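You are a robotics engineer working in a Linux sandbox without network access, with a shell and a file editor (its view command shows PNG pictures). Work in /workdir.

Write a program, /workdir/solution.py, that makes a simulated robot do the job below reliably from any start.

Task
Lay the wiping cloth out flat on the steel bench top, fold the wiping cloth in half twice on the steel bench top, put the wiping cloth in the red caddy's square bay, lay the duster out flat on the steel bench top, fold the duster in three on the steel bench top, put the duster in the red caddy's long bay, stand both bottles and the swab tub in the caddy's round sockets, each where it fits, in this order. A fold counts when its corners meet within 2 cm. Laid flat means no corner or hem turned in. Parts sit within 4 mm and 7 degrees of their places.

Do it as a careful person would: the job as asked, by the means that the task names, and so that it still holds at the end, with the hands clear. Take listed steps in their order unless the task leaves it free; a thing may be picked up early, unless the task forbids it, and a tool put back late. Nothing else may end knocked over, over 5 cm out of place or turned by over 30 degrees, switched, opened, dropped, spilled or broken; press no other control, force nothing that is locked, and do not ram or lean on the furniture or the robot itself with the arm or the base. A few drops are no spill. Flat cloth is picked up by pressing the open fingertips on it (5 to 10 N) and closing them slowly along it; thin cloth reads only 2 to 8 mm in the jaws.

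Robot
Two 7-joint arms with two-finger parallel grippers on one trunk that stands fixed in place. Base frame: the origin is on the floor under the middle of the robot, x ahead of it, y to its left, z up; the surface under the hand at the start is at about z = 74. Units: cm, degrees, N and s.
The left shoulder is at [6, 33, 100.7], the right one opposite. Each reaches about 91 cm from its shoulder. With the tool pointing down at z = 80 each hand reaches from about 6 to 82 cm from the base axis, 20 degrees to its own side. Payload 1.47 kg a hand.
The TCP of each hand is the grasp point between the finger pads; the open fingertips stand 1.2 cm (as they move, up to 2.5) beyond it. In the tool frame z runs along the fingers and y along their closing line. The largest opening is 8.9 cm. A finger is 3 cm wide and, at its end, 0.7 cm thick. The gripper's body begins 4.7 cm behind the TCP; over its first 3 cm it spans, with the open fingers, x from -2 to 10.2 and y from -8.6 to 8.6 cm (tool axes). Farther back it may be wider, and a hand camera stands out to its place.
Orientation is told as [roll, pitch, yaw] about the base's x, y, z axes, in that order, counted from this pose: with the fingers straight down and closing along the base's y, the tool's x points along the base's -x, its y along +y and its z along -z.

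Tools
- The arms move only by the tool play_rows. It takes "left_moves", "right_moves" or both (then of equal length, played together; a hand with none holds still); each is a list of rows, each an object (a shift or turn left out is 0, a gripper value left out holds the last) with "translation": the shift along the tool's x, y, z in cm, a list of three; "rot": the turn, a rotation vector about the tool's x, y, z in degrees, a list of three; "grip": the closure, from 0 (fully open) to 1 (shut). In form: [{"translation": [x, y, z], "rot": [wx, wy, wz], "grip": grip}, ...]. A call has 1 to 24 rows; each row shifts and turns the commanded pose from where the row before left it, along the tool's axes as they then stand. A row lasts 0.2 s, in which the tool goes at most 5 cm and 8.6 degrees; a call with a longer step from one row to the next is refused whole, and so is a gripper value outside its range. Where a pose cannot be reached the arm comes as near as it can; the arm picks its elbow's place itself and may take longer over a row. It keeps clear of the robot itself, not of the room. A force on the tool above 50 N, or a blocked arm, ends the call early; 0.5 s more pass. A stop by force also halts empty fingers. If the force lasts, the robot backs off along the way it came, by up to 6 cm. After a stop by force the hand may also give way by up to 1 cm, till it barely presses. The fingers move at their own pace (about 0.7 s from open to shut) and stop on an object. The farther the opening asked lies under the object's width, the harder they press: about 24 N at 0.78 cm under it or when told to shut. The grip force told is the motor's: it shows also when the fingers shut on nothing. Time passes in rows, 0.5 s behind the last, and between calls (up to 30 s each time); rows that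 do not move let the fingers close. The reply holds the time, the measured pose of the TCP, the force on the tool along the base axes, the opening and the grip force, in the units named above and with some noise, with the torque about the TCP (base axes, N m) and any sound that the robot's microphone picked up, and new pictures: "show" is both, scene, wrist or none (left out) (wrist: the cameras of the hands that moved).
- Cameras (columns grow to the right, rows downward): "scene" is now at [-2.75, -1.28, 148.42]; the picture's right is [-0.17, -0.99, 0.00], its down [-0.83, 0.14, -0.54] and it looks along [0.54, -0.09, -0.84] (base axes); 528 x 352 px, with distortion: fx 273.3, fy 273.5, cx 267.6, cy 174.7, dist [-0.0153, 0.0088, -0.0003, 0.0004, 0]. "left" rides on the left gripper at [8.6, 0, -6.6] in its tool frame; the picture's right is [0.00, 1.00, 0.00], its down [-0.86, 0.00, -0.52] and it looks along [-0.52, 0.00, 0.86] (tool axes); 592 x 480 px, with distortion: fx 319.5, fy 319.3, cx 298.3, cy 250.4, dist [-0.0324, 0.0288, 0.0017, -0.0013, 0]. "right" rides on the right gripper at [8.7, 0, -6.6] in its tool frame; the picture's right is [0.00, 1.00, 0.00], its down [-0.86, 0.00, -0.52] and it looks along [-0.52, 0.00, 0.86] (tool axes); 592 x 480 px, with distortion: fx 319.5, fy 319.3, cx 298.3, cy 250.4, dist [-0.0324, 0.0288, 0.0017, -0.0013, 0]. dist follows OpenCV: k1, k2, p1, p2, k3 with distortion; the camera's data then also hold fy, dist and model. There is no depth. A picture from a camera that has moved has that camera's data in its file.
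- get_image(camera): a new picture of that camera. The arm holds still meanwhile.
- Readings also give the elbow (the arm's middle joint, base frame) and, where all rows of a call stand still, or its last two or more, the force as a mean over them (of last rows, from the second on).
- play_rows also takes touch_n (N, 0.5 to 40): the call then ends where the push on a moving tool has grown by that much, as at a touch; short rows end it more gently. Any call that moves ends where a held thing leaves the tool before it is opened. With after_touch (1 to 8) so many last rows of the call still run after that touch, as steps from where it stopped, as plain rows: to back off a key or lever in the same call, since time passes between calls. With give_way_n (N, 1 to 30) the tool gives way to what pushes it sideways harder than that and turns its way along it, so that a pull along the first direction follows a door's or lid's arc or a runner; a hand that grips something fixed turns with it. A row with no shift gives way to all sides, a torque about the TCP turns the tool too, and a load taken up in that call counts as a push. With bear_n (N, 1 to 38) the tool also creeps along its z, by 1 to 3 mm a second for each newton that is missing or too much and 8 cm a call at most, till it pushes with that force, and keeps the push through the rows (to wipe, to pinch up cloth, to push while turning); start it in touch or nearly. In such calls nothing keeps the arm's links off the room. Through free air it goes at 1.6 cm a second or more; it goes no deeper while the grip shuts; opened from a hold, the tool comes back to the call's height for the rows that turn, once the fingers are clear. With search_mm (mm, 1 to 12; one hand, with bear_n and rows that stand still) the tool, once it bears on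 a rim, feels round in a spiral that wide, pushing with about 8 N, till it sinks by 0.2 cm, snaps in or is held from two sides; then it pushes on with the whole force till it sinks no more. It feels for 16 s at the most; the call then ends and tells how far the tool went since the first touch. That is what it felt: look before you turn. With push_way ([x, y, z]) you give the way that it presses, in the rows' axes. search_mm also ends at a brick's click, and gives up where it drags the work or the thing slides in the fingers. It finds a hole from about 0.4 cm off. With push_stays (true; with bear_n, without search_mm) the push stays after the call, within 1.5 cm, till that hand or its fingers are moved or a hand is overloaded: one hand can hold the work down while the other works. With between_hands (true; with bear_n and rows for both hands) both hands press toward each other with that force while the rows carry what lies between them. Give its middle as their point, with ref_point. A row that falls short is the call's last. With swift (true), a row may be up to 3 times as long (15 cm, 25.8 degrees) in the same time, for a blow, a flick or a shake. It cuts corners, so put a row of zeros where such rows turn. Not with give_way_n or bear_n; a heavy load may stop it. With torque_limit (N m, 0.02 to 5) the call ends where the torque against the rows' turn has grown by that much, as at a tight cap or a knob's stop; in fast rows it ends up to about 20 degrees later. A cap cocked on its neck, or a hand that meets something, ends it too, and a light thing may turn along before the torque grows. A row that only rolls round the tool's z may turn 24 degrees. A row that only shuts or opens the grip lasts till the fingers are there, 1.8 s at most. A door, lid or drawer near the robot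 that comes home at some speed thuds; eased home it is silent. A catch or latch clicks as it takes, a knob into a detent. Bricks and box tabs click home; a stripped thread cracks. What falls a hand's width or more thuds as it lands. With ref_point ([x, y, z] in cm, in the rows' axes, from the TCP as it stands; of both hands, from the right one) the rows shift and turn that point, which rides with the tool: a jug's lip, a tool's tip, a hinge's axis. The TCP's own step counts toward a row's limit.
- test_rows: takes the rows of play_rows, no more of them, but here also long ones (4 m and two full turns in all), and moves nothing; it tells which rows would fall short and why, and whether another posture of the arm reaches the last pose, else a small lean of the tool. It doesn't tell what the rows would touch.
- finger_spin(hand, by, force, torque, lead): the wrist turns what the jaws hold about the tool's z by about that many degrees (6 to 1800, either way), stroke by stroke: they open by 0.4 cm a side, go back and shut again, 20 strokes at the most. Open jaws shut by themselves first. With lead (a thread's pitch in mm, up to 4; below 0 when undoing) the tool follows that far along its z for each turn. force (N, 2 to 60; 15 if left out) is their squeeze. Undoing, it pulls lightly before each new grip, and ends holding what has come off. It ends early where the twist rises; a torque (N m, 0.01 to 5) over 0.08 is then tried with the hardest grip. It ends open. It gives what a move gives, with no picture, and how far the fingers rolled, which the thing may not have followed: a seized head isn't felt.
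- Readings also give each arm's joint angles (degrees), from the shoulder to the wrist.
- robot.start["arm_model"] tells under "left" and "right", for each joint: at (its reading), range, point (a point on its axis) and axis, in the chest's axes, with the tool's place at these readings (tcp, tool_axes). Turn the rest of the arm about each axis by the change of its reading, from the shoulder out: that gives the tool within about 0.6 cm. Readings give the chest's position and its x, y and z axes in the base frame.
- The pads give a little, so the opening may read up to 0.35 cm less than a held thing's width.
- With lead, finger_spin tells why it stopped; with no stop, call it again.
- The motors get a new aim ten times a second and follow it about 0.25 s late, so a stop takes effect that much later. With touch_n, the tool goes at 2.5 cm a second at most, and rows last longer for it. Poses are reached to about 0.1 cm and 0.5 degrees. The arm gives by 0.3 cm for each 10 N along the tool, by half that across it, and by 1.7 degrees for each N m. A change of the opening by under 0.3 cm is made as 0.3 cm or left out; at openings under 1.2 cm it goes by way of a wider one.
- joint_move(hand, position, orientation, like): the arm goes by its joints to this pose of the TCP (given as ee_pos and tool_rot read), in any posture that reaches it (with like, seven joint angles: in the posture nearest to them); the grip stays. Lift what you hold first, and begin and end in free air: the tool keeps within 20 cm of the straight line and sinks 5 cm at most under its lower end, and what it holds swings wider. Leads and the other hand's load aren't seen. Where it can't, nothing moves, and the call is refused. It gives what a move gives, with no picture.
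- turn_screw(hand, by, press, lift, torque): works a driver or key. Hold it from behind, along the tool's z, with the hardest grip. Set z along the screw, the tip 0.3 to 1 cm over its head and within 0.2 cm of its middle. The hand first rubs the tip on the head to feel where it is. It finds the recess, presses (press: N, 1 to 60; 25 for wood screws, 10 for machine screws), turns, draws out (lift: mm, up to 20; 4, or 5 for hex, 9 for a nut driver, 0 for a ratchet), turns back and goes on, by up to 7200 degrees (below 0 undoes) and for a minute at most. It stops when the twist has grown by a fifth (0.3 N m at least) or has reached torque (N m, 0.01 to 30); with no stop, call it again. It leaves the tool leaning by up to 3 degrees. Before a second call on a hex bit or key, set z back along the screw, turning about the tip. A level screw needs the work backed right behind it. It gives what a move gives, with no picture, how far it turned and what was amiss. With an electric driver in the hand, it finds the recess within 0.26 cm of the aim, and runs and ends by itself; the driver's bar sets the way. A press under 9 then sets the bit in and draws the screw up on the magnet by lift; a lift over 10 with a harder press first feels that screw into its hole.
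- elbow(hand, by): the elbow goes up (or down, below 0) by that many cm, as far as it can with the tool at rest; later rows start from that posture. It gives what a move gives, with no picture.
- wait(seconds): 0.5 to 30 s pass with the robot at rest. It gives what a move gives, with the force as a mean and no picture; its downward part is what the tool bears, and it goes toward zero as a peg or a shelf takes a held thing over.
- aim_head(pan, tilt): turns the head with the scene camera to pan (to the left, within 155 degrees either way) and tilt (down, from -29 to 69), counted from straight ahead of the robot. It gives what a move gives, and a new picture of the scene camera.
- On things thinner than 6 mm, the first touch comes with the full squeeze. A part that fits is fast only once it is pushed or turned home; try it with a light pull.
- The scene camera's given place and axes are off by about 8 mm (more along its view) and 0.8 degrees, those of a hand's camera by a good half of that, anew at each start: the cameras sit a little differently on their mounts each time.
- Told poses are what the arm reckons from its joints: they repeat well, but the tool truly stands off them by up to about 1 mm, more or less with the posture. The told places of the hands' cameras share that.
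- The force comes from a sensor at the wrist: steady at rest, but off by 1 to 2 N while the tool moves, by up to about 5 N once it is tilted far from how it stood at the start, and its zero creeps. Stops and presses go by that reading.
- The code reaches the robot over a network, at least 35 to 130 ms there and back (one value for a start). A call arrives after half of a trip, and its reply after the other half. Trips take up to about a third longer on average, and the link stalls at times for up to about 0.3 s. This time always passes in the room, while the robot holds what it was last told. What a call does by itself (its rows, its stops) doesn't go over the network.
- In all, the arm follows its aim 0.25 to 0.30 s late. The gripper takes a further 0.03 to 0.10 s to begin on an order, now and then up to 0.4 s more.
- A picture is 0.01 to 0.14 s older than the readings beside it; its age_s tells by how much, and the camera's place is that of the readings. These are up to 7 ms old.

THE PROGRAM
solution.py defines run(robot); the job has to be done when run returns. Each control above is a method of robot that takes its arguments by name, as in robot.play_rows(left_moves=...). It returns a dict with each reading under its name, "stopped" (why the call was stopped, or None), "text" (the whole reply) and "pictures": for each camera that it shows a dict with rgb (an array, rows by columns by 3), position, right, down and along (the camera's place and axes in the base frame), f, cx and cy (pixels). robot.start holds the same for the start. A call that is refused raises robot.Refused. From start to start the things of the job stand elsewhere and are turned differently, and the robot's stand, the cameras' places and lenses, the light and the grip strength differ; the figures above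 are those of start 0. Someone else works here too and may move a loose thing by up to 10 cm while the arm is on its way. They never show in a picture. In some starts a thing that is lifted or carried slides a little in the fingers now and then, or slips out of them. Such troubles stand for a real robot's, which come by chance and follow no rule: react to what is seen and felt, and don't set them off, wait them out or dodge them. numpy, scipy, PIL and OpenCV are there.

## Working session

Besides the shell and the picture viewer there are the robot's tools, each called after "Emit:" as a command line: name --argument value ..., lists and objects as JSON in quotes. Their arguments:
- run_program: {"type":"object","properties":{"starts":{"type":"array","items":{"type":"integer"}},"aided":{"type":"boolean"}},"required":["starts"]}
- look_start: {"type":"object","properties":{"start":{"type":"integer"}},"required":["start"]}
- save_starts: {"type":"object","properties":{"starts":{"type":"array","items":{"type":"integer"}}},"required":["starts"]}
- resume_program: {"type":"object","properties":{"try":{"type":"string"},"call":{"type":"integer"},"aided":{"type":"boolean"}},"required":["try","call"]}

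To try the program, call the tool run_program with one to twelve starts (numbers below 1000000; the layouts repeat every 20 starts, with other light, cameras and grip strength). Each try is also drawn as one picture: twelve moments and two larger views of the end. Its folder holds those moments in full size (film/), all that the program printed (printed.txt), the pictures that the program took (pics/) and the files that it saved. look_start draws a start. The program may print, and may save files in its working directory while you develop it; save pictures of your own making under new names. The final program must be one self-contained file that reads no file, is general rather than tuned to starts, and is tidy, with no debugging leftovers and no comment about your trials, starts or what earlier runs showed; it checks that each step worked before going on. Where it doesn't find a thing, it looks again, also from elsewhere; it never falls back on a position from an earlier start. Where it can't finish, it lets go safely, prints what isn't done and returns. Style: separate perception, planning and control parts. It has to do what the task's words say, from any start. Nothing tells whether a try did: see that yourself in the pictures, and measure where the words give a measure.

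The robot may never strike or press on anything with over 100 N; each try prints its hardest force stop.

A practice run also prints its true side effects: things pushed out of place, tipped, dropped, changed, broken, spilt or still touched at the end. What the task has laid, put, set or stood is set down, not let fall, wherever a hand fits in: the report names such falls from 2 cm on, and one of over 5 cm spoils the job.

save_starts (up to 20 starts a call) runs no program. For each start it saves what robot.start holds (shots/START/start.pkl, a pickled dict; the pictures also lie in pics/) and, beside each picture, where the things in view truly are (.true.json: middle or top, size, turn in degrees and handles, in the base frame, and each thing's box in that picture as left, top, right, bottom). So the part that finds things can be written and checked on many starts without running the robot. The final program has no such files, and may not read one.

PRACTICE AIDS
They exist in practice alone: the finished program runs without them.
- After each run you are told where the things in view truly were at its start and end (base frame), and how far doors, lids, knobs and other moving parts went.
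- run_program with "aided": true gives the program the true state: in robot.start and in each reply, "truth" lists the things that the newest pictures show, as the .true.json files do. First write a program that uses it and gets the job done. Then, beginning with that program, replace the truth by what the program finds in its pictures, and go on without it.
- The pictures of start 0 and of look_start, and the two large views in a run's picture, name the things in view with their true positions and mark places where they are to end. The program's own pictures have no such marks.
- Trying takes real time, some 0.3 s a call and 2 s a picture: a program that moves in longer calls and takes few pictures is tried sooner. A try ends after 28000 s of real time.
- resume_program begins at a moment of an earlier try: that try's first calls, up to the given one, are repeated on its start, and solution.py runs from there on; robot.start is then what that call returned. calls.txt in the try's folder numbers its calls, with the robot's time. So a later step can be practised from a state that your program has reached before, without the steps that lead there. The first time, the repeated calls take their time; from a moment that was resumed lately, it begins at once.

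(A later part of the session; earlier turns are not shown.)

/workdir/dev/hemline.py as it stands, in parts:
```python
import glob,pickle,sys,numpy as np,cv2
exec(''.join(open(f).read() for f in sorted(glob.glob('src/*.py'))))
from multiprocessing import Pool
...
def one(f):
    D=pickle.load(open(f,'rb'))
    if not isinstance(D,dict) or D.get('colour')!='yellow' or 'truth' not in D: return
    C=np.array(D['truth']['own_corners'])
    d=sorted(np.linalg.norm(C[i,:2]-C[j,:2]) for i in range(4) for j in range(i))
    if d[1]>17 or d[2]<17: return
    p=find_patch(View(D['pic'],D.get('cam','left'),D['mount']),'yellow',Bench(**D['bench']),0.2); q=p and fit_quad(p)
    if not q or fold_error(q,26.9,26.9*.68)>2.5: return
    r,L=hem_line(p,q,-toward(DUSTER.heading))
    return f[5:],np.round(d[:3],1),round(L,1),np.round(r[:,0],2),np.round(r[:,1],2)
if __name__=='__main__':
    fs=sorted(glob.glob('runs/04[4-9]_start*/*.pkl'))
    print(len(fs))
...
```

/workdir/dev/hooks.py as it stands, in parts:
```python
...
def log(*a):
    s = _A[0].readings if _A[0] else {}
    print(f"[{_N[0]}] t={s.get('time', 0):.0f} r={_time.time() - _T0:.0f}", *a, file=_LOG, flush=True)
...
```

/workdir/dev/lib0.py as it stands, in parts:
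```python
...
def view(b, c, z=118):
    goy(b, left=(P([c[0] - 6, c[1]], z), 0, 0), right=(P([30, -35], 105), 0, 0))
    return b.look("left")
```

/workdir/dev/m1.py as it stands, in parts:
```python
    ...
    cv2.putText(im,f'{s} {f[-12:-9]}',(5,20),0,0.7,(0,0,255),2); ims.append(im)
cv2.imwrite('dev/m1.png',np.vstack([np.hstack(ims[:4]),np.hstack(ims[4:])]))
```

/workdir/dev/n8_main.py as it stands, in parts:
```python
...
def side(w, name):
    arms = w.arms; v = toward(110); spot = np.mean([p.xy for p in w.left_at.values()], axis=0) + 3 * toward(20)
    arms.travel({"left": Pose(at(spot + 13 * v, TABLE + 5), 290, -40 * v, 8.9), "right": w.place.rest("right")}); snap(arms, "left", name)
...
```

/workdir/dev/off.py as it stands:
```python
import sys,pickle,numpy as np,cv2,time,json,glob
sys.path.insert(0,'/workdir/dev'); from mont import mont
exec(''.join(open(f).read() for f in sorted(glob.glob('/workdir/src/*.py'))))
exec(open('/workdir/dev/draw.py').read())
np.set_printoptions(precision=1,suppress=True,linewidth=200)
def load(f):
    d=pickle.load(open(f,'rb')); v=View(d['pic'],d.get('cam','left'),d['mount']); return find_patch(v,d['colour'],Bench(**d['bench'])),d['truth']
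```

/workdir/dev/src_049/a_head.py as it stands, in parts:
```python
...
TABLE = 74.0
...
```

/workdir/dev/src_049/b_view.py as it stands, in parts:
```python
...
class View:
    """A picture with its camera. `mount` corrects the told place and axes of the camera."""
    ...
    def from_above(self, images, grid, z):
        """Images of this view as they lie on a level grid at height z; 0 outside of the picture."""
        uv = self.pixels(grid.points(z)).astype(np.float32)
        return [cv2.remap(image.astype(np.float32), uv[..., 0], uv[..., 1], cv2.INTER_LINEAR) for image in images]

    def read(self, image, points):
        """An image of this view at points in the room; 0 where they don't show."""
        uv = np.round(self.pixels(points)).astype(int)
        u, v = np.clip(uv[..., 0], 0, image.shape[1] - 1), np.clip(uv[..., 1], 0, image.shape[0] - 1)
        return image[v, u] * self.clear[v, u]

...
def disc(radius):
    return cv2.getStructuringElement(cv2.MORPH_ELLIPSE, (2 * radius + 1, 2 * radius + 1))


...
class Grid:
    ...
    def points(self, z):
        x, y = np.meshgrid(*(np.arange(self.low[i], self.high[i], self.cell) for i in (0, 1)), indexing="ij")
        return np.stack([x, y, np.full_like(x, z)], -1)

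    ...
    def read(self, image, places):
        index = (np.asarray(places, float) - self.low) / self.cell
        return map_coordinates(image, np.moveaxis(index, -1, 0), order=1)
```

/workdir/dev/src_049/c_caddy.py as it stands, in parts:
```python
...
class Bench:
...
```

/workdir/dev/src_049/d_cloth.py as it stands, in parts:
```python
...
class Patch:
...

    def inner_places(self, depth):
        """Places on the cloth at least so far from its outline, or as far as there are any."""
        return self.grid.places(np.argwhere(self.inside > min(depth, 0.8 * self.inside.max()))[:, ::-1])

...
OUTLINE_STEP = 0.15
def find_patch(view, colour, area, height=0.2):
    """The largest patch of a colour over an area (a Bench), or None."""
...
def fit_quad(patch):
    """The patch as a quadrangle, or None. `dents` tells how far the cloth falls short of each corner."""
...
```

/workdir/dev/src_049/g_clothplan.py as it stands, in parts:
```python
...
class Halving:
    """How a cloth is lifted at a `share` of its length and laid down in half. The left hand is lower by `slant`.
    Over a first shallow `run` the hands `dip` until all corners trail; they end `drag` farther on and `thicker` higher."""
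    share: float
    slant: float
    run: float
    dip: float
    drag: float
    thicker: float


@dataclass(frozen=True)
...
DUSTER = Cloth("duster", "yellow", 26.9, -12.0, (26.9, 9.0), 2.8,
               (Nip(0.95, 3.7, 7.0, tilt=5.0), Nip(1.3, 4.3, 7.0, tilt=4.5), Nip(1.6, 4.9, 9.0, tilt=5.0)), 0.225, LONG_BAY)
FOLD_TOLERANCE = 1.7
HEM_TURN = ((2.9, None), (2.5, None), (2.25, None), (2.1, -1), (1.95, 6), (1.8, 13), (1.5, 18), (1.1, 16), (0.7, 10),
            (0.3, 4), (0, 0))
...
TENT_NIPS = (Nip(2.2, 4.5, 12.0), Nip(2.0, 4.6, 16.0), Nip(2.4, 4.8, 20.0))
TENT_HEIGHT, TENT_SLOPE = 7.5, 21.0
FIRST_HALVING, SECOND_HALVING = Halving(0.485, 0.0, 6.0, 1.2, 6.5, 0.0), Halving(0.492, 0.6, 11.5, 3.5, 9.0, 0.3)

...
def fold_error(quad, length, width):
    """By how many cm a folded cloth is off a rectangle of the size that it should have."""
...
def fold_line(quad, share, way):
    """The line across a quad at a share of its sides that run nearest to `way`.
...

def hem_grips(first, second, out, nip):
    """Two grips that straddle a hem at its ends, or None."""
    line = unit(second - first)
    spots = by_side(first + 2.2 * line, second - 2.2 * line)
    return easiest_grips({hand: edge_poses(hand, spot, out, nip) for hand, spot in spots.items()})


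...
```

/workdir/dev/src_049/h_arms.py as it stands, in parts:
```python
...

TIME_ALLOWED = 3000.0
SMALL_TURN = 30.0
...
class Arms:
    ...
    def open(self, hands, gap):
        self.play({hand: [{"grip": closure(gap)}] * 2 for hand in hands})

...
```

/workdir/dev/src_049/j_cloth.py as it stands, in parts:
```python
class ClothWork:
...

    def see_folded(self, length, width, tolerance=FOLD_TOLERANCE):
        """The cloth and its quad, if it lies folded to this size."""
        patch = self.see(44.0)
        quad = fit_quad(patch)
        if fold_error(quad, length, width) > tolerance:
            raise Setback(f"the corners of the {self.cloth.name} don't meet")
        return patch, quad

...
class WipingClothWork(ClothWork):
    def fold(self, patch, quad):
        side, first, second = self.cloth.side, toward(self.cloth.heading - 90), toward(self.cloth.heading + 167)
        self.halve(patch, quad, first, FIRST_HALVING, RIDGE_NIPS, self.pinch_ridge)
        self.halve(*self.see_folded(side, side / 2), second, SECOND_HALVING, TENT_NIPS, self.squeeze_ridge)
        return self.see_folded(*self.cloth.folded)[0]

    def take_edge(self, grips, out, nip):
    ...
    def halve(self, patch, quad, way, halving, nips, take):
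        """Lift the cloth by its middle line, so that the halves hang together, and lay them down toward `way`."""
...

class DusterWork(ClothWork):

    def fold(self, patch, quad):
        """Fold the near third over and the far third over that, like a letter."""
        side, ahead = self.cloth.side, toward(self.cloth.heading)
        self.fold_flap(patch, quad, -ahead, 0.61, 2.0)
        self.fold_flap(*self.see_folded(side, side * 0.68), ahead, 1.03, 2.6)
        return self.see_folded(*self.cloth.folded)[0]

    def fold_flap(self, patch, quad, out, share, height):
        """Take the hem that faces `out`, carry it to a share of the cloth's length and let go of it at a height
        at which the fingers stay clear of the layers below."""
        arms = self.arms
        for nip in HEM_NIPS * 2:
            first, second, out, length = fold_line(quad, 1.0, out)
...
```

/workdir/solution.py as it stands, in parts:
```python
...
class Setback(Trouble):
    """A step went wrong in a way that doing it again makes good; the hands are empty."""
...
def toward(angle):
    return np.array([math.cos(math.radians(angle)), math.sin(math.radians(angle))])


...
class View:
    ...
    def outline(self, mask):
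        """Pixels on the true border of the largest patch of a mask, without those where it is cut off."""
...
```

```bash
cd /workdir; sed -i "s#runs/04\[4-9\]_start\*/\*.pkl#runs/04[4-9]_start*/dbg/*.pkl#; s#or 'truth' not in D#or not D.get('truth')#" dev/hemline.py; timeout 100 python3 dev/hemline.py 2>&1 | tail -70
```

```text
1166
044_start88/dbg/0514.pkl [10.2 11.3 25.6] 18.4 [0.45 0.44 0.44 0.44 0.43] [0.22 0.16 0.11 0.14 0.42]
044_start90/dbg/0358.pkl [ 7.4  8.  25.4] 17.0 [0.54 0.54 0.55 0.54 0.54] [0.41 0.41 0.19 0.41 0.38]
044_start91/dbg/0501.pkl [ 8.9 10.8 25.8] 17.5 [0.46 0.45 0.82 0.49 0.49] [0.24 0.17 0.19 0.25 0.47]
044_start92/dbg/0324.pkl [ 8.1  8.9 25.6] 16.7 [0.57 0.54 0.69 0.5  0.48] [0.18 0.48 0.21 0.35 0.63]
044_start92/dbg/0340.pkl [ 7.4  8.6 24.2] 16.5 [0.95 0.55 0.69 0.5  0.47] [0.19 0.49 0.23 0.4  0.64]
044_start92/dbg/0628.pkl [ 7.6  7.6 25.3] 17.1 [0.56 0.55 0.54 0.54 0.56] [0.12 0.29 0.2  0.36 0.19]
044_start93/dbg/0349.pkl [10.2 10.3 25.7] 18.3 [0.44 0.44 0.44 0.44 0.44] [0.08 0.21 0.16 0.13 0.21]
044_start93/dbg/0586.pkl [ 9.8 10.2 25.2] 18.5 [0.95 0.43 0.43 0.43 0.43] [0.19 0.21 0.17 0.23 0.32]
044_start93/dbg/0808.pkl [ 9.1 10.4 24.8] 18.0 [0.45 0.45 0.45 0.46 0.95] [0.09 0.18 0.25 0.32 0.45]
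044_start94/dbg/0393.pkl [ 9.9 10.7 25.6] 18.3 [0.45 0.45 0.43 0.82 0.44] [0.1  0.12 0.13 0.16 0.19]
044_start95/dbg/0313.pkl [ 8.   9.4 24.4] 17.2 [0.33 0.32 0.52 0.54 0.56] [0.12 0.26 0.12 0.32 0.32]
044_start95/dbg/0323.pkl [ 7.9  9.5 24.1] 17.3 [0.45 0.49 0.51 0.54 0.56] [0.14 0.23 0.11 0.31 0.36]
044_start96/dbg/0366.pkl [ 8.4 10.7 24.9] 17.9 [0.46 0.46 0.46 0.48 0.95] [0.11 0.18 0.23 0.19 0.33]
044_start97/dbg/0513.pkl [16.5 16.5 22.4] 19.0 [0.96 0.96 0.96 0.11 0.16] [0.44 0.42 0.22 0.17 0.38]
044_start97/dbg/0682.pkl [ 8.2  8.3 25.5] 16.9 [0.57 0.55 0.54 0.26 0.49] [0.26 0.11 0.18 0.21 0.27]
045_start79/dbg/0043.pkl [ 8.4  8.7 25.8] 17.2 [0.52 0.53 0.52 0.51 0.52] [0.1  0.14 0.15 0.37 0.14]
046_start103/dbg/0399.pkl [ 8.3  8.7 25.9] 17.3 [0.51 0.52 0.53 0.54 0.53] [0.42 0.32 0.23 0.44 0.35]
046_start105/dbg/0371.pkl [ 7.6  8.2 25.8] 17.2 [0.54 0.53 0.54 0.54 0.53] [0.54 0.51 0.2  0.29 0.22]
046_start107/dbg/0427.pkl [ 6.6  8.8 25.3] 17.1 [0.48 0.5  0.09 0.53 0.58] [0.31 0.12 0.17 0.4  0.15]
046_start121/dbg/0356.pkl [ 7.7  8.9 25.7] 17.1 [0.56 0.56 0.55 0.51 0.5 ] [0.1  0.16 0.2  0.25 0.32]
046_start128/dbg/0313.pkl [ 7.4  8.6 25.9] 17.0 [0.54 0.53 0.54 0.53 0.28] [0.41 0.46 0.3  0.22 0.08]
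046_start130/dbg/0272.pkl [ 8.1  8.4 25.6] 17.1 [0.54 0.54 0.53 0.53 0.53] [0.35 0.27 0.14 0.24 0.46]
049_start140/dbg/0411.pkl [ 7.7  8.  25.9] 16.9 [0.57 0.54 0.81 0.52 0.54] [0.17 0.18 0.17 0.15 0.38]
049_start141/dbg/0278.pkl [ 8.3  8.8 25.6] 17.2 [0.49 0.49 0.49 0.5  0.51] [0.47 0.31 0.41 0.61 0.66]
049_start142/dbg/0313.pkl [10.7 10.7 26.2] 18.4 [0.43 0.43 0.43 0.42 0.42] [0.51 0.44 0.15 0.5  0.73]
049_start144/dbg/0332.pkl [ 8.2 13.8 21. ] 16.9 [0.48 0.42 0.73 0.74 0.25] [0.17 0.09 0.2  0.17 0.38]
049_start145/dbg/0367.pkl [14.  14.8 25. ] 17.1 [0.25 0.32 0.32 0.31 0.52] [0.15 0.4  0.47 0.14 0.12]
049_start146/dbg/0388.pkl [ 7.8 10.4 25.7] 17.3 [0.51 0.49 0.47 0.46 0.45] [0.4  0.44 0.46 0.38 0.31]
049_start148/dbg/0569.pkl [ 9.3 10.9 26.1] 17.9 [0.44 0.44 0.45 0.45 0.07] [0.54 0.5  0.16 0.28 0.12]
049_start150/dbg/0310.pkl [10.5 10.7 25.8] 18.4 [0.43 0.43 0.43 0.43 0.43] [0.15 0.1  0.24 0.23 0.32]
049_start153/dbg/0330.pkl [12.5 12.9 26.3] 19.0 [0.36 0.35 0.34 0.33 0.33] [0.39 0.33 0.18 0.25 0.33]
049_start157/dbg/0377.pkl [ 8.   8.1 25.5] 17.1 [0.52 0.52 0.33 0.52 0.53] [0.16 0.24 0.19 0.44 0.6 ]
049_start157/dbg/0391.pkl [ 7.6  8.3 25.4] 17.0 [0.51 0.53 0.13 0.52 0.53] [0.16 0.22 0.17 0.42 0.61]
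```

```bash
cd /workdir; cat > dev/bluecrease.py <<'EOF'
import glob,pickle,sys,numpy as np,cv2
exec(''.join(open(f).read() for f in sorted(glob.glob('src/*.py'))))
from multiprocessing import Pool
def one(f):
    D=pickle.load(open(f,'rb'))
    if not isinstance(D,dict) or D.get('colour')!='blue' or not D.get('truth'): return
    C=np.array(D['truth']['own_corners'])
    d=max(np.linalg.norm(C[i,:2]-C[j,:2]) for i in range(4) for j in range(i))
    if d>14: return
    p=find_patch(View(D['pic'],D.get('cam','left'),D['mount']),'blue',Bench(**D['bench']),0.2); q=p and fit_quad(p)
    if not q: return
    e=fold_error(q,14.85,14.85)
    if e>2.05: return
    sh,rgb=p.view.from_above([np.log(p.view.bright+10),p.view.rgb],p.grid,TABLE+0.2)
    m=p.inside>0
    sh=np.where(m,sh,np.median(sh[m])).astype(np.float32)
    dark=cv2.morphologyEx(sh,cv2.MORPH_BLACKHAT,disc(8))*(p.inside>1.2)
    c=C[:,:2].mean(0); near=np.hypot(*(p.grid.points(0)[...,:2]-c).transpose(2,0,1))<8
    y,x=np.argwhere(m).mean(0).astype(int)
    im=np.clip(rgb[max(y-65,0):y+65,max(x-65,0):x+65,::-1]*1.5,0,255).astype(np.uint8)
    im=cv2.resize(im,(156,156)).copy()
    a=(dark>0.15).sum()*.0225
    cv2.putText(im,f'{d:.1f} a{a:.0f} e{e:.1f}',(2,12),0,0.45,(0,255,255),1)
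    return round(d,1),f[5:],round(e,2),round(a,1),round((dark>0.25).sum()*.0225,1),round(((dark>0.15)&near).sum()*.0225,1),im
if __name__=='__main__':
    fs=sorted(glob.glob('runs/04[3-9]_start*/dbg/*.pkl'))
    with Pool(8) as P: R=sorted([r for r in P.imap(one,fs,8) if r],key=lambda r:r[:2])
    print(' | '.join(' '.join(map(str,(r[0],)+r[3:6])) for r in R))
    ims=[r[-1] for r in R][-50:]; ims+=[ims[0]*0]*(-len(ims)%10)
    cv2.imwrite('dev/m1.png',np.vstack([np.hstack(ims[i:i+10]) for i in range(0,len(ims),10)]))
EOF
timeout 100 python3 dev/bluecrease.py 2>&1 | tail -8
```

```text
0.9 0.0 0.0 0.0 | 0.9 0.4 0.0 0.4 | 0.9 0.0 0.0 0.0 | 1.1 0.0 0.0 0.0 | 1.3 0.0 0.0 0.0 | 1.3 0.0 0.0 0.0 | 1.3 0.0 0.0 0.0 | 1.3 0.0 0.0 0.0 | 1.5 0.0 0.0 0.0 | 1.5 0.0 0.0 0.0 | 1.5 0.0 0.0 0.0 | 1.5 0.0 0.0 0.0 | 1.5 0.0 0.0 0.0 | 1.5 0.0 0.0 0.0 | 1.6 0.0 0.0 0.0 | 1.6 0.0 0.0 0.0 | 1.6 1.6 0.0 0.0 | 1.6 0.6 0.3 0.6 | 1.6 0.0 0.0 0.0 | 1.6 0.1 0.0 0.0 | 1.7 0.0 0.0 0.0 | 1.7 0.1 0.0 0.0 | 1.7 0.0 0.0 0.0 | 1.7 0.8 0.0 0.6 | 1.7 0.0 0.0 0.0 | 1.7 0.0 0.0 0.0 | 1.8 0.0 0.0 0.0 | 1.8 0.0 0.0 0.0 | 1.8 0.8 0.6 0.8 | 1.8 0.0 0.0 0.0 | 1.8 0.0 0.0 0.0 | 1.9 0.0 0.0 0.0 | 1.9 4.3 0.1 0.7 | 1.9 0.0 0.0 0.0 | 1.9 0.7 0.2 0.1 | 2.0 0.9 0.0 0.9 | 2.0 0.0 0.0 0.0 | 2.0 0.7 0.5 0.7 | 2.1 0.0 0.0 0.0 | 2.1 0.0 0.0 0.0 | 2.1 1.7 0.0 0.1 | 2.1 0.2 0.1 0.2 | 2.1 3.0 1.6 3.0 | 2.1 0.9 0.0 0.8 | 2.2 0.0 0.0 0.0 | 2.2 0.0 0.0 0.0 | 2.3 2.7 1.3 0.6 | 2.3 0.0 0.0 0.0 | 2.4 0.0 0.0 0.0 | 2.8 0.0 0.0 0.0 | 2.8 3.6 0.6 3.2 | 2.8 3.1 1.3 1.0 | 2.8 5.6 1.2 3.0 | 2.9 5.9 0.2 2.5 | 3.0 0.0 0.0 0.0 | 3.0 0.0 0.0 0.0 | 3.2 0.0 0.0 0.0 | 3.2 3.1 0.4 3.1 | 3.5 0.0 0.0 0.0 | 3.5 10.1 1.6 0.9 | 3.7 0.0 0.0 0.0 | 4.3 0.0 0.0 0.0 | 4.3 0.0 0.0 0.0 | 4.5 7.4 2.9 1.9 | 4.8 0.3 0.2 0.1 | 4.8 0.1 0.0 0.0 | 6.0 0.0 0.0 0.0 |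 7.4 0.5 0.3 0.5
```

View /workdir/dev/m1.png

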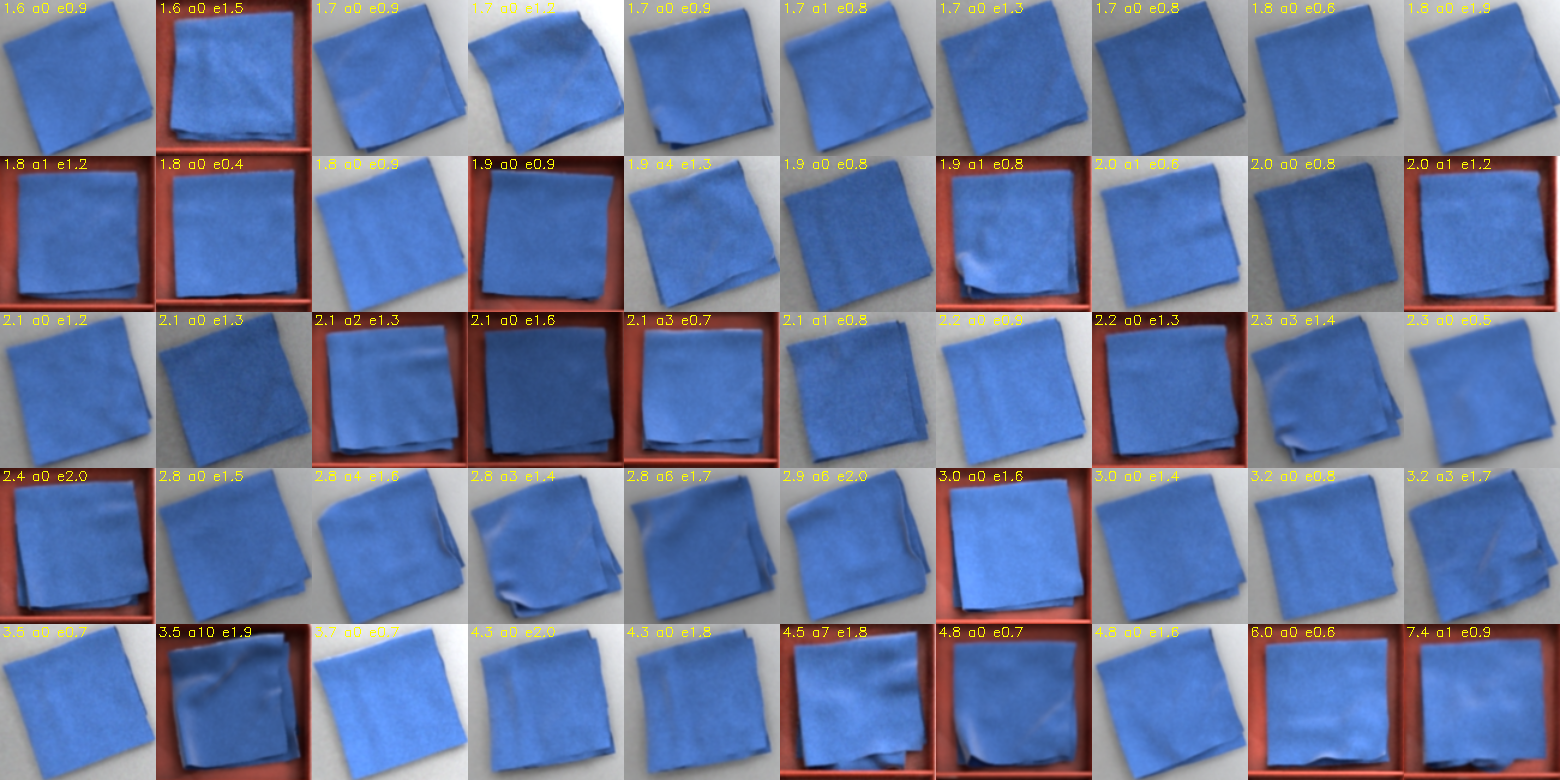

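```bash
cd /workdir; cp -r src dev/src_049b; python3 - <<'EOF'
import re
def sub(f,a,b):
    s=open(f).read(); assert s.count(a)==1,(f,a,s.count(a)); open(f,'w').write(s.replace(a,b))
sub('src/d_cloth.py','''    def inner_places(self, depth):''','''    def shadowed(self):
        """The area of the dark lines that loose edges and deep wrinkles leave away from the outline."""
        shade = self.view.from_above([np.log(self.view.bright + 10)], self.grid, TABLE + 0.2)[0]
        shade[self.inside == 0] = np.median(shade[self.inside > 0])
        dark = cv2.morphologyEx(shade, cv2.MORPH_BLACKHAT, disc(8))
        return float(np.sum((dark > 0.15) & (self.inside > 1.2))) * self.grid.cell ** 2

    def darkest_line(self, starts, way, length):
        """How far toward `way` from a row of places the darkest line runs that is parallel to them."""
        depths = np.arange(0.8, length - 0.8, OUTLINE_STEP)
        places = starts[:, None] + depths[:, None] * way
        bright = self.view.read(self.view.bright, np.dstack([places, np.full(places.shape[:2], TABLE + 0.6)]))
        shade = np.log(bright + 10).mean(0, keepdims=True).astype(np.float32)
        return depths[np.argmax(cv2.morphologyEx(shade, cv2.MORPH_BLACKHAT, np.ones((1, 17), np.uint8)))]

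    def inner_places(self, depth):''')
sub('src/g_clothplan.py','''def hem_grips(first, second, out, nip):''','''def flap_lies_flat(patch, quad, out, side):
    """Whether the hem of a flap shows where it belongs, given the fold that faces `out` and the cloth's whole side."""
    first, second, out, length = fold_line(quad, 1.0, out)
    stretches = ((0.03, 0.12), (0.12, 0.3), (0.4, 0.6), (0.7, 0.88), (0.88, 0.97))
    flaps = np.array([patch.darkest_line(first + np.linspace(*stretch, 16)[:, None] * (second - first), -out, length)
                      for stretch in stretches])
    return np.sum(np.abs(flaps + length + 0.6 - side) < 1.6) >= 3


def hem_grips(first, second, out, nip):''')
sub('src/g_clothplan.py','''they end `drag` farther on and `thicker` higher."""''','''they end `drag` farther on and `thicker` higher.
    The result may be off its size by a `tolerance`."""''')
sub('src/g_clothplan.py','''    thicker: float
''','''    thicker: float
    tolerance: float
''')
sub('src/g_clothplan.py','''FIRST_HALVING, SECOND_HALVING = Halving(0.485, 0.0, 6.0, 1.2, 6.5, 0.0), Halving(0.492, 0.6, 11.5, 3.5, 9.0, 0.3)''',
'''FIRST_HALVING = Halving(0.485, 0.0, 6.0, 1.2, 6.5, 0.0, 1.25)
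SECOND_HALVING = Halving(0.492, 0.6, 11.5, 3.5, 9.0, 0.3, 1.48)''')
sub('src/g_clothplan.py','FOLD_TOLERANCE = 1.7\n','FLAP_TOLERANCE = 1.7\n')
sub('src/j_cloth.py','tolerance=FOLD_TOLERANCE):','tolerance):')
sub('src/j_cloth.py','''        self.halve(*self.see_folded(side, side / 2), second, SECOND_HALVING, TENT_NIPS, self.squeeze_ridge)
        return self.see_folded(*self.cloth.folded)[0]
''','''        patch, quad = self.see_folded(side, side / 2, FIRST_HALVING.tolerance)
        self.halve(patch, quad, second, SECOND_HALVING, TENT_NIPS, self.squeeze_ridge)
        return self.see_folded(*self.cloth.folded, SECOND_HALVING.tolerance)[0]

    def see_folded(self, length, width, tolerance):
        patch, quad = super().see_folded(length, width, tolerance)
        if (length, width) == self.cloth.folded and patch.shadowed() > 5.0:
            raise Setback(f"an edge of the {self.cloth.name} is turned in")
        return patch, quad
''')
sub('src/j_cloth.py','''        """Fold the near third over and the far third over that, like a letter."""''','''        """Fold the near third over and the far third over that, like a letter.

        A hem may not show in flat light, so a cloth of the right size is doubted only twice for that."""''')
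sub('src/j_cloth.py','''        self.fold_flap(*self.see_folded(side, side * 0.68), ahead, 1.03, 2.6)
        return self.see_folded(*self.cloth.folded)[0]
''','''        patch, quad = self.see_folded(side, side * 0.68, FLAP_TOLERANCE)
        if self.unseen_hems < 2 and not flap_lies_flat(patch, quad, -ahead, side):
            self.unseen_hems += 1
            raise Setback(f"the hem of the {self.cloth.name} is turned back")
        self.fold_flap(patch, quad, ahead, 1.03, 2.6)
        return self.see_folded(*self.cloth.folded, FLAP_TOLERANCE)[0]
''')
sub('src/j_cloth.py','''class DusterWork(ClothWork):

''','''class DusterWork(ClothWork):

    def __init__(self, arms, place, cloth):
        super().__init__(arms, place, cloth)
        self.unseen_hems = 0

''')
sub('src/h_arms.py','TIME_ALLOWED = 3000.0','TIME_ALLOWED = 1600.0')
EOF
cat > dev/chk2.py <<'EOF'
import glob,pickle,sys,time,numpy as np,cv2
exec(''.join(open(f).read() for f in sorted(glob.glob('src/*.py'))))
from multiprocessing import Pool
def one(f):
    D=pickle.load(open(f,'rb'))
    if not isinstance(D,dict) or not D.get('truth'): return
    C=np.array(D['truth']['own_corners'])
    d=sorted(np.linalg.norm(C[i,:2]-C[j,:2]) for i in range(4) for j in range(i))
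    if D['colour']=='blue' and d[-1]>14 or D['colour']=='yellow' and (d[1]>17 or d[2]<17): return
    p=find_patch(View(D['pic'],D.get('cam','left'),D['mount']),D['colour'],Bench(**D['bench']),0.2); q=p and fit_quad(p)
    if not q: return
    if D['colour']=='blue': return fold_error(q,14.85,14.85)<2.05 and ('b',round(d[-1],1),round(p.shadowed(),1))
    return fold_error(q,26.9,26.9*.68)<1.7 and ('y',round(d[1],1),bool(flap_lies_flat(p,q,-toward(DUSTER.heading),26.9)))
if __name__=='__main__':
    with Pool(8) as P: R=sorted(r for r in P.imap(one,sorted(glob.glob('runs/04[3-9]_start*/dbg/*.pkl')),8) if r)
    print([(float(a),b) for k,a,b in R if k=='y']); print([(float(a),b) for k,a,b in R if k=='b' and b>2])
EOF
python3 dev/chk2.py; grep -n "see_folded\|FOLD_TOL" src/*.py; cat src/*.py > solution.py; python3 -c "import solution"; timeout 60 python3 dev/mock.py | tail -5; grep -n "deadline" src/*.py
```

```text
[(7.6, True), (8.0, True), (8.0, True), (8.1, True), (8.2, True), (8.3, True), (8.3, True), (8.4, True), (8.6, False), (8.6, True), (8.7, True), (8.7, True), (8.8, True), (8.8, True), (8.9, True), (8.9, True), (9.4, True), (9.5, True), (10.2, True), (10.3, True), (10.4, True), (10.4, True), (10.7, True), (10.7, True), (10.7, True), (10.7, True), (10.8, True), (10.9, True), (10.9, True), (11.3, True), (12.9, True), (13.8, False), (14.8, False)]
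[(1.9, 4.3), (2.1, 3.0), (2.3, 2.7), (2.8, 3.1), (2.8, 3.6), (2.8, 5.6), (2.9, 5.9), (3.2, 3.1), (3.5, 10.1), (4.5, 7.4)]
src/j_cloth.py:281:    def see_folded(self, length, width, tolerance):
src/j_cloth.py:302:            patch = self.see_folded(*self.cloth.folded, self.cloth.tolerance)[0]
src/j_cloth.py:347:        patch, quad = self.see_folded(side, side / 2, FIRST_HALVING.tolerance)
src/j_cloth.py:349:        return self.see_folded(*self.cloth.folded, SECOND_HALVING.tolerance)[0]
src/j_cloth.py:351:    def see_folded(self, length, width, tolerance):
src/j_cloth.py:352:        patch, quad = super().see_folded(length, width, tolerance)
src/j_cloth.py:406:        patch, quad = self.see_folded(side, side * 0.68, FLAP_TOLERANCE)
src/j_cloth.py:411:        return self.see_folded(*self.cloth.folded, FLAP_TOLERANCE)[0]
[47.7  3. ] [ 45.2 -41.1]
blue 132.00000000000003
flat 481.80000000000047
src/h_arms.py:18:        self.deadline = self.readings["time"] + TIME_ALLOWED
src/h_arms.py:21:        if self.readings["time"] > self.deadline:
src/l_job.py:32:    arms.deadline = math.inf
Traceback (most recent call last):
  File "/workdir/dev/mock.py", line 45, in <module>
    script(w,[fake(c,18,26.9,-8),fake(c,9,26.9,-8),fake(pl.caddy.place(LONG_BAY.middle),26.9,9,0)]); w.stow(w.fold(*pq)); print('duster',r.t)
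                                                                                                            ~~~~~~^^^^^
  File "<string>", line 2215, in fold
Setback: the hem of the duster is turned back
```

```bash
cd /workdir; sed -i 's/w.stow(w.fold(\*pq)); print(.duster./w.unseen_hems=2; &/' dev/mock.py; timeout 60 python3 dev/mock.py | tail -4; python3 -m pyflakes solution.py 2>/dev/null | head; grep -n -i "truth\|pickle\|open(\|hook\|debug" solution.py | grep -v "def open\|\.open(\|lies_open\|_open(" ; cmp <(cat src/*.py) solution.py && cp -r src dev/src_050
```

```text
dict_values([array([ 73.2, -51.1]), array([ 73.2, -35.1]), array([ 71.2, -24.6])])
seated 693.900000000001
[((10, 28, 'slant'), 18), ((10, 28, 'turn+slant'), 6), ((10, 28, 'turn+turn'), 12), ((26, 0, 'slant'), 7), ((26, 0, 'turn+slant'), 6), ((26, 0, 'turn+turn'), 23), ((26, 20, 'slant'), 12), ((26, 20, 'turn+slant'), 6), ((26, 20, 'turn+turn'), 18), ((35, -8, 'slant'), 12), ((35, -8, 'turn+slant'), 6), ((35, -8, 'turn+turn'), 18), ((44, 5, 'none'), 8), ((44, 5, 'slant'), 9), ((44, 5, 'turn+slant'), 5), ((44, 5, 'turn+turn'), 14)]
True
```

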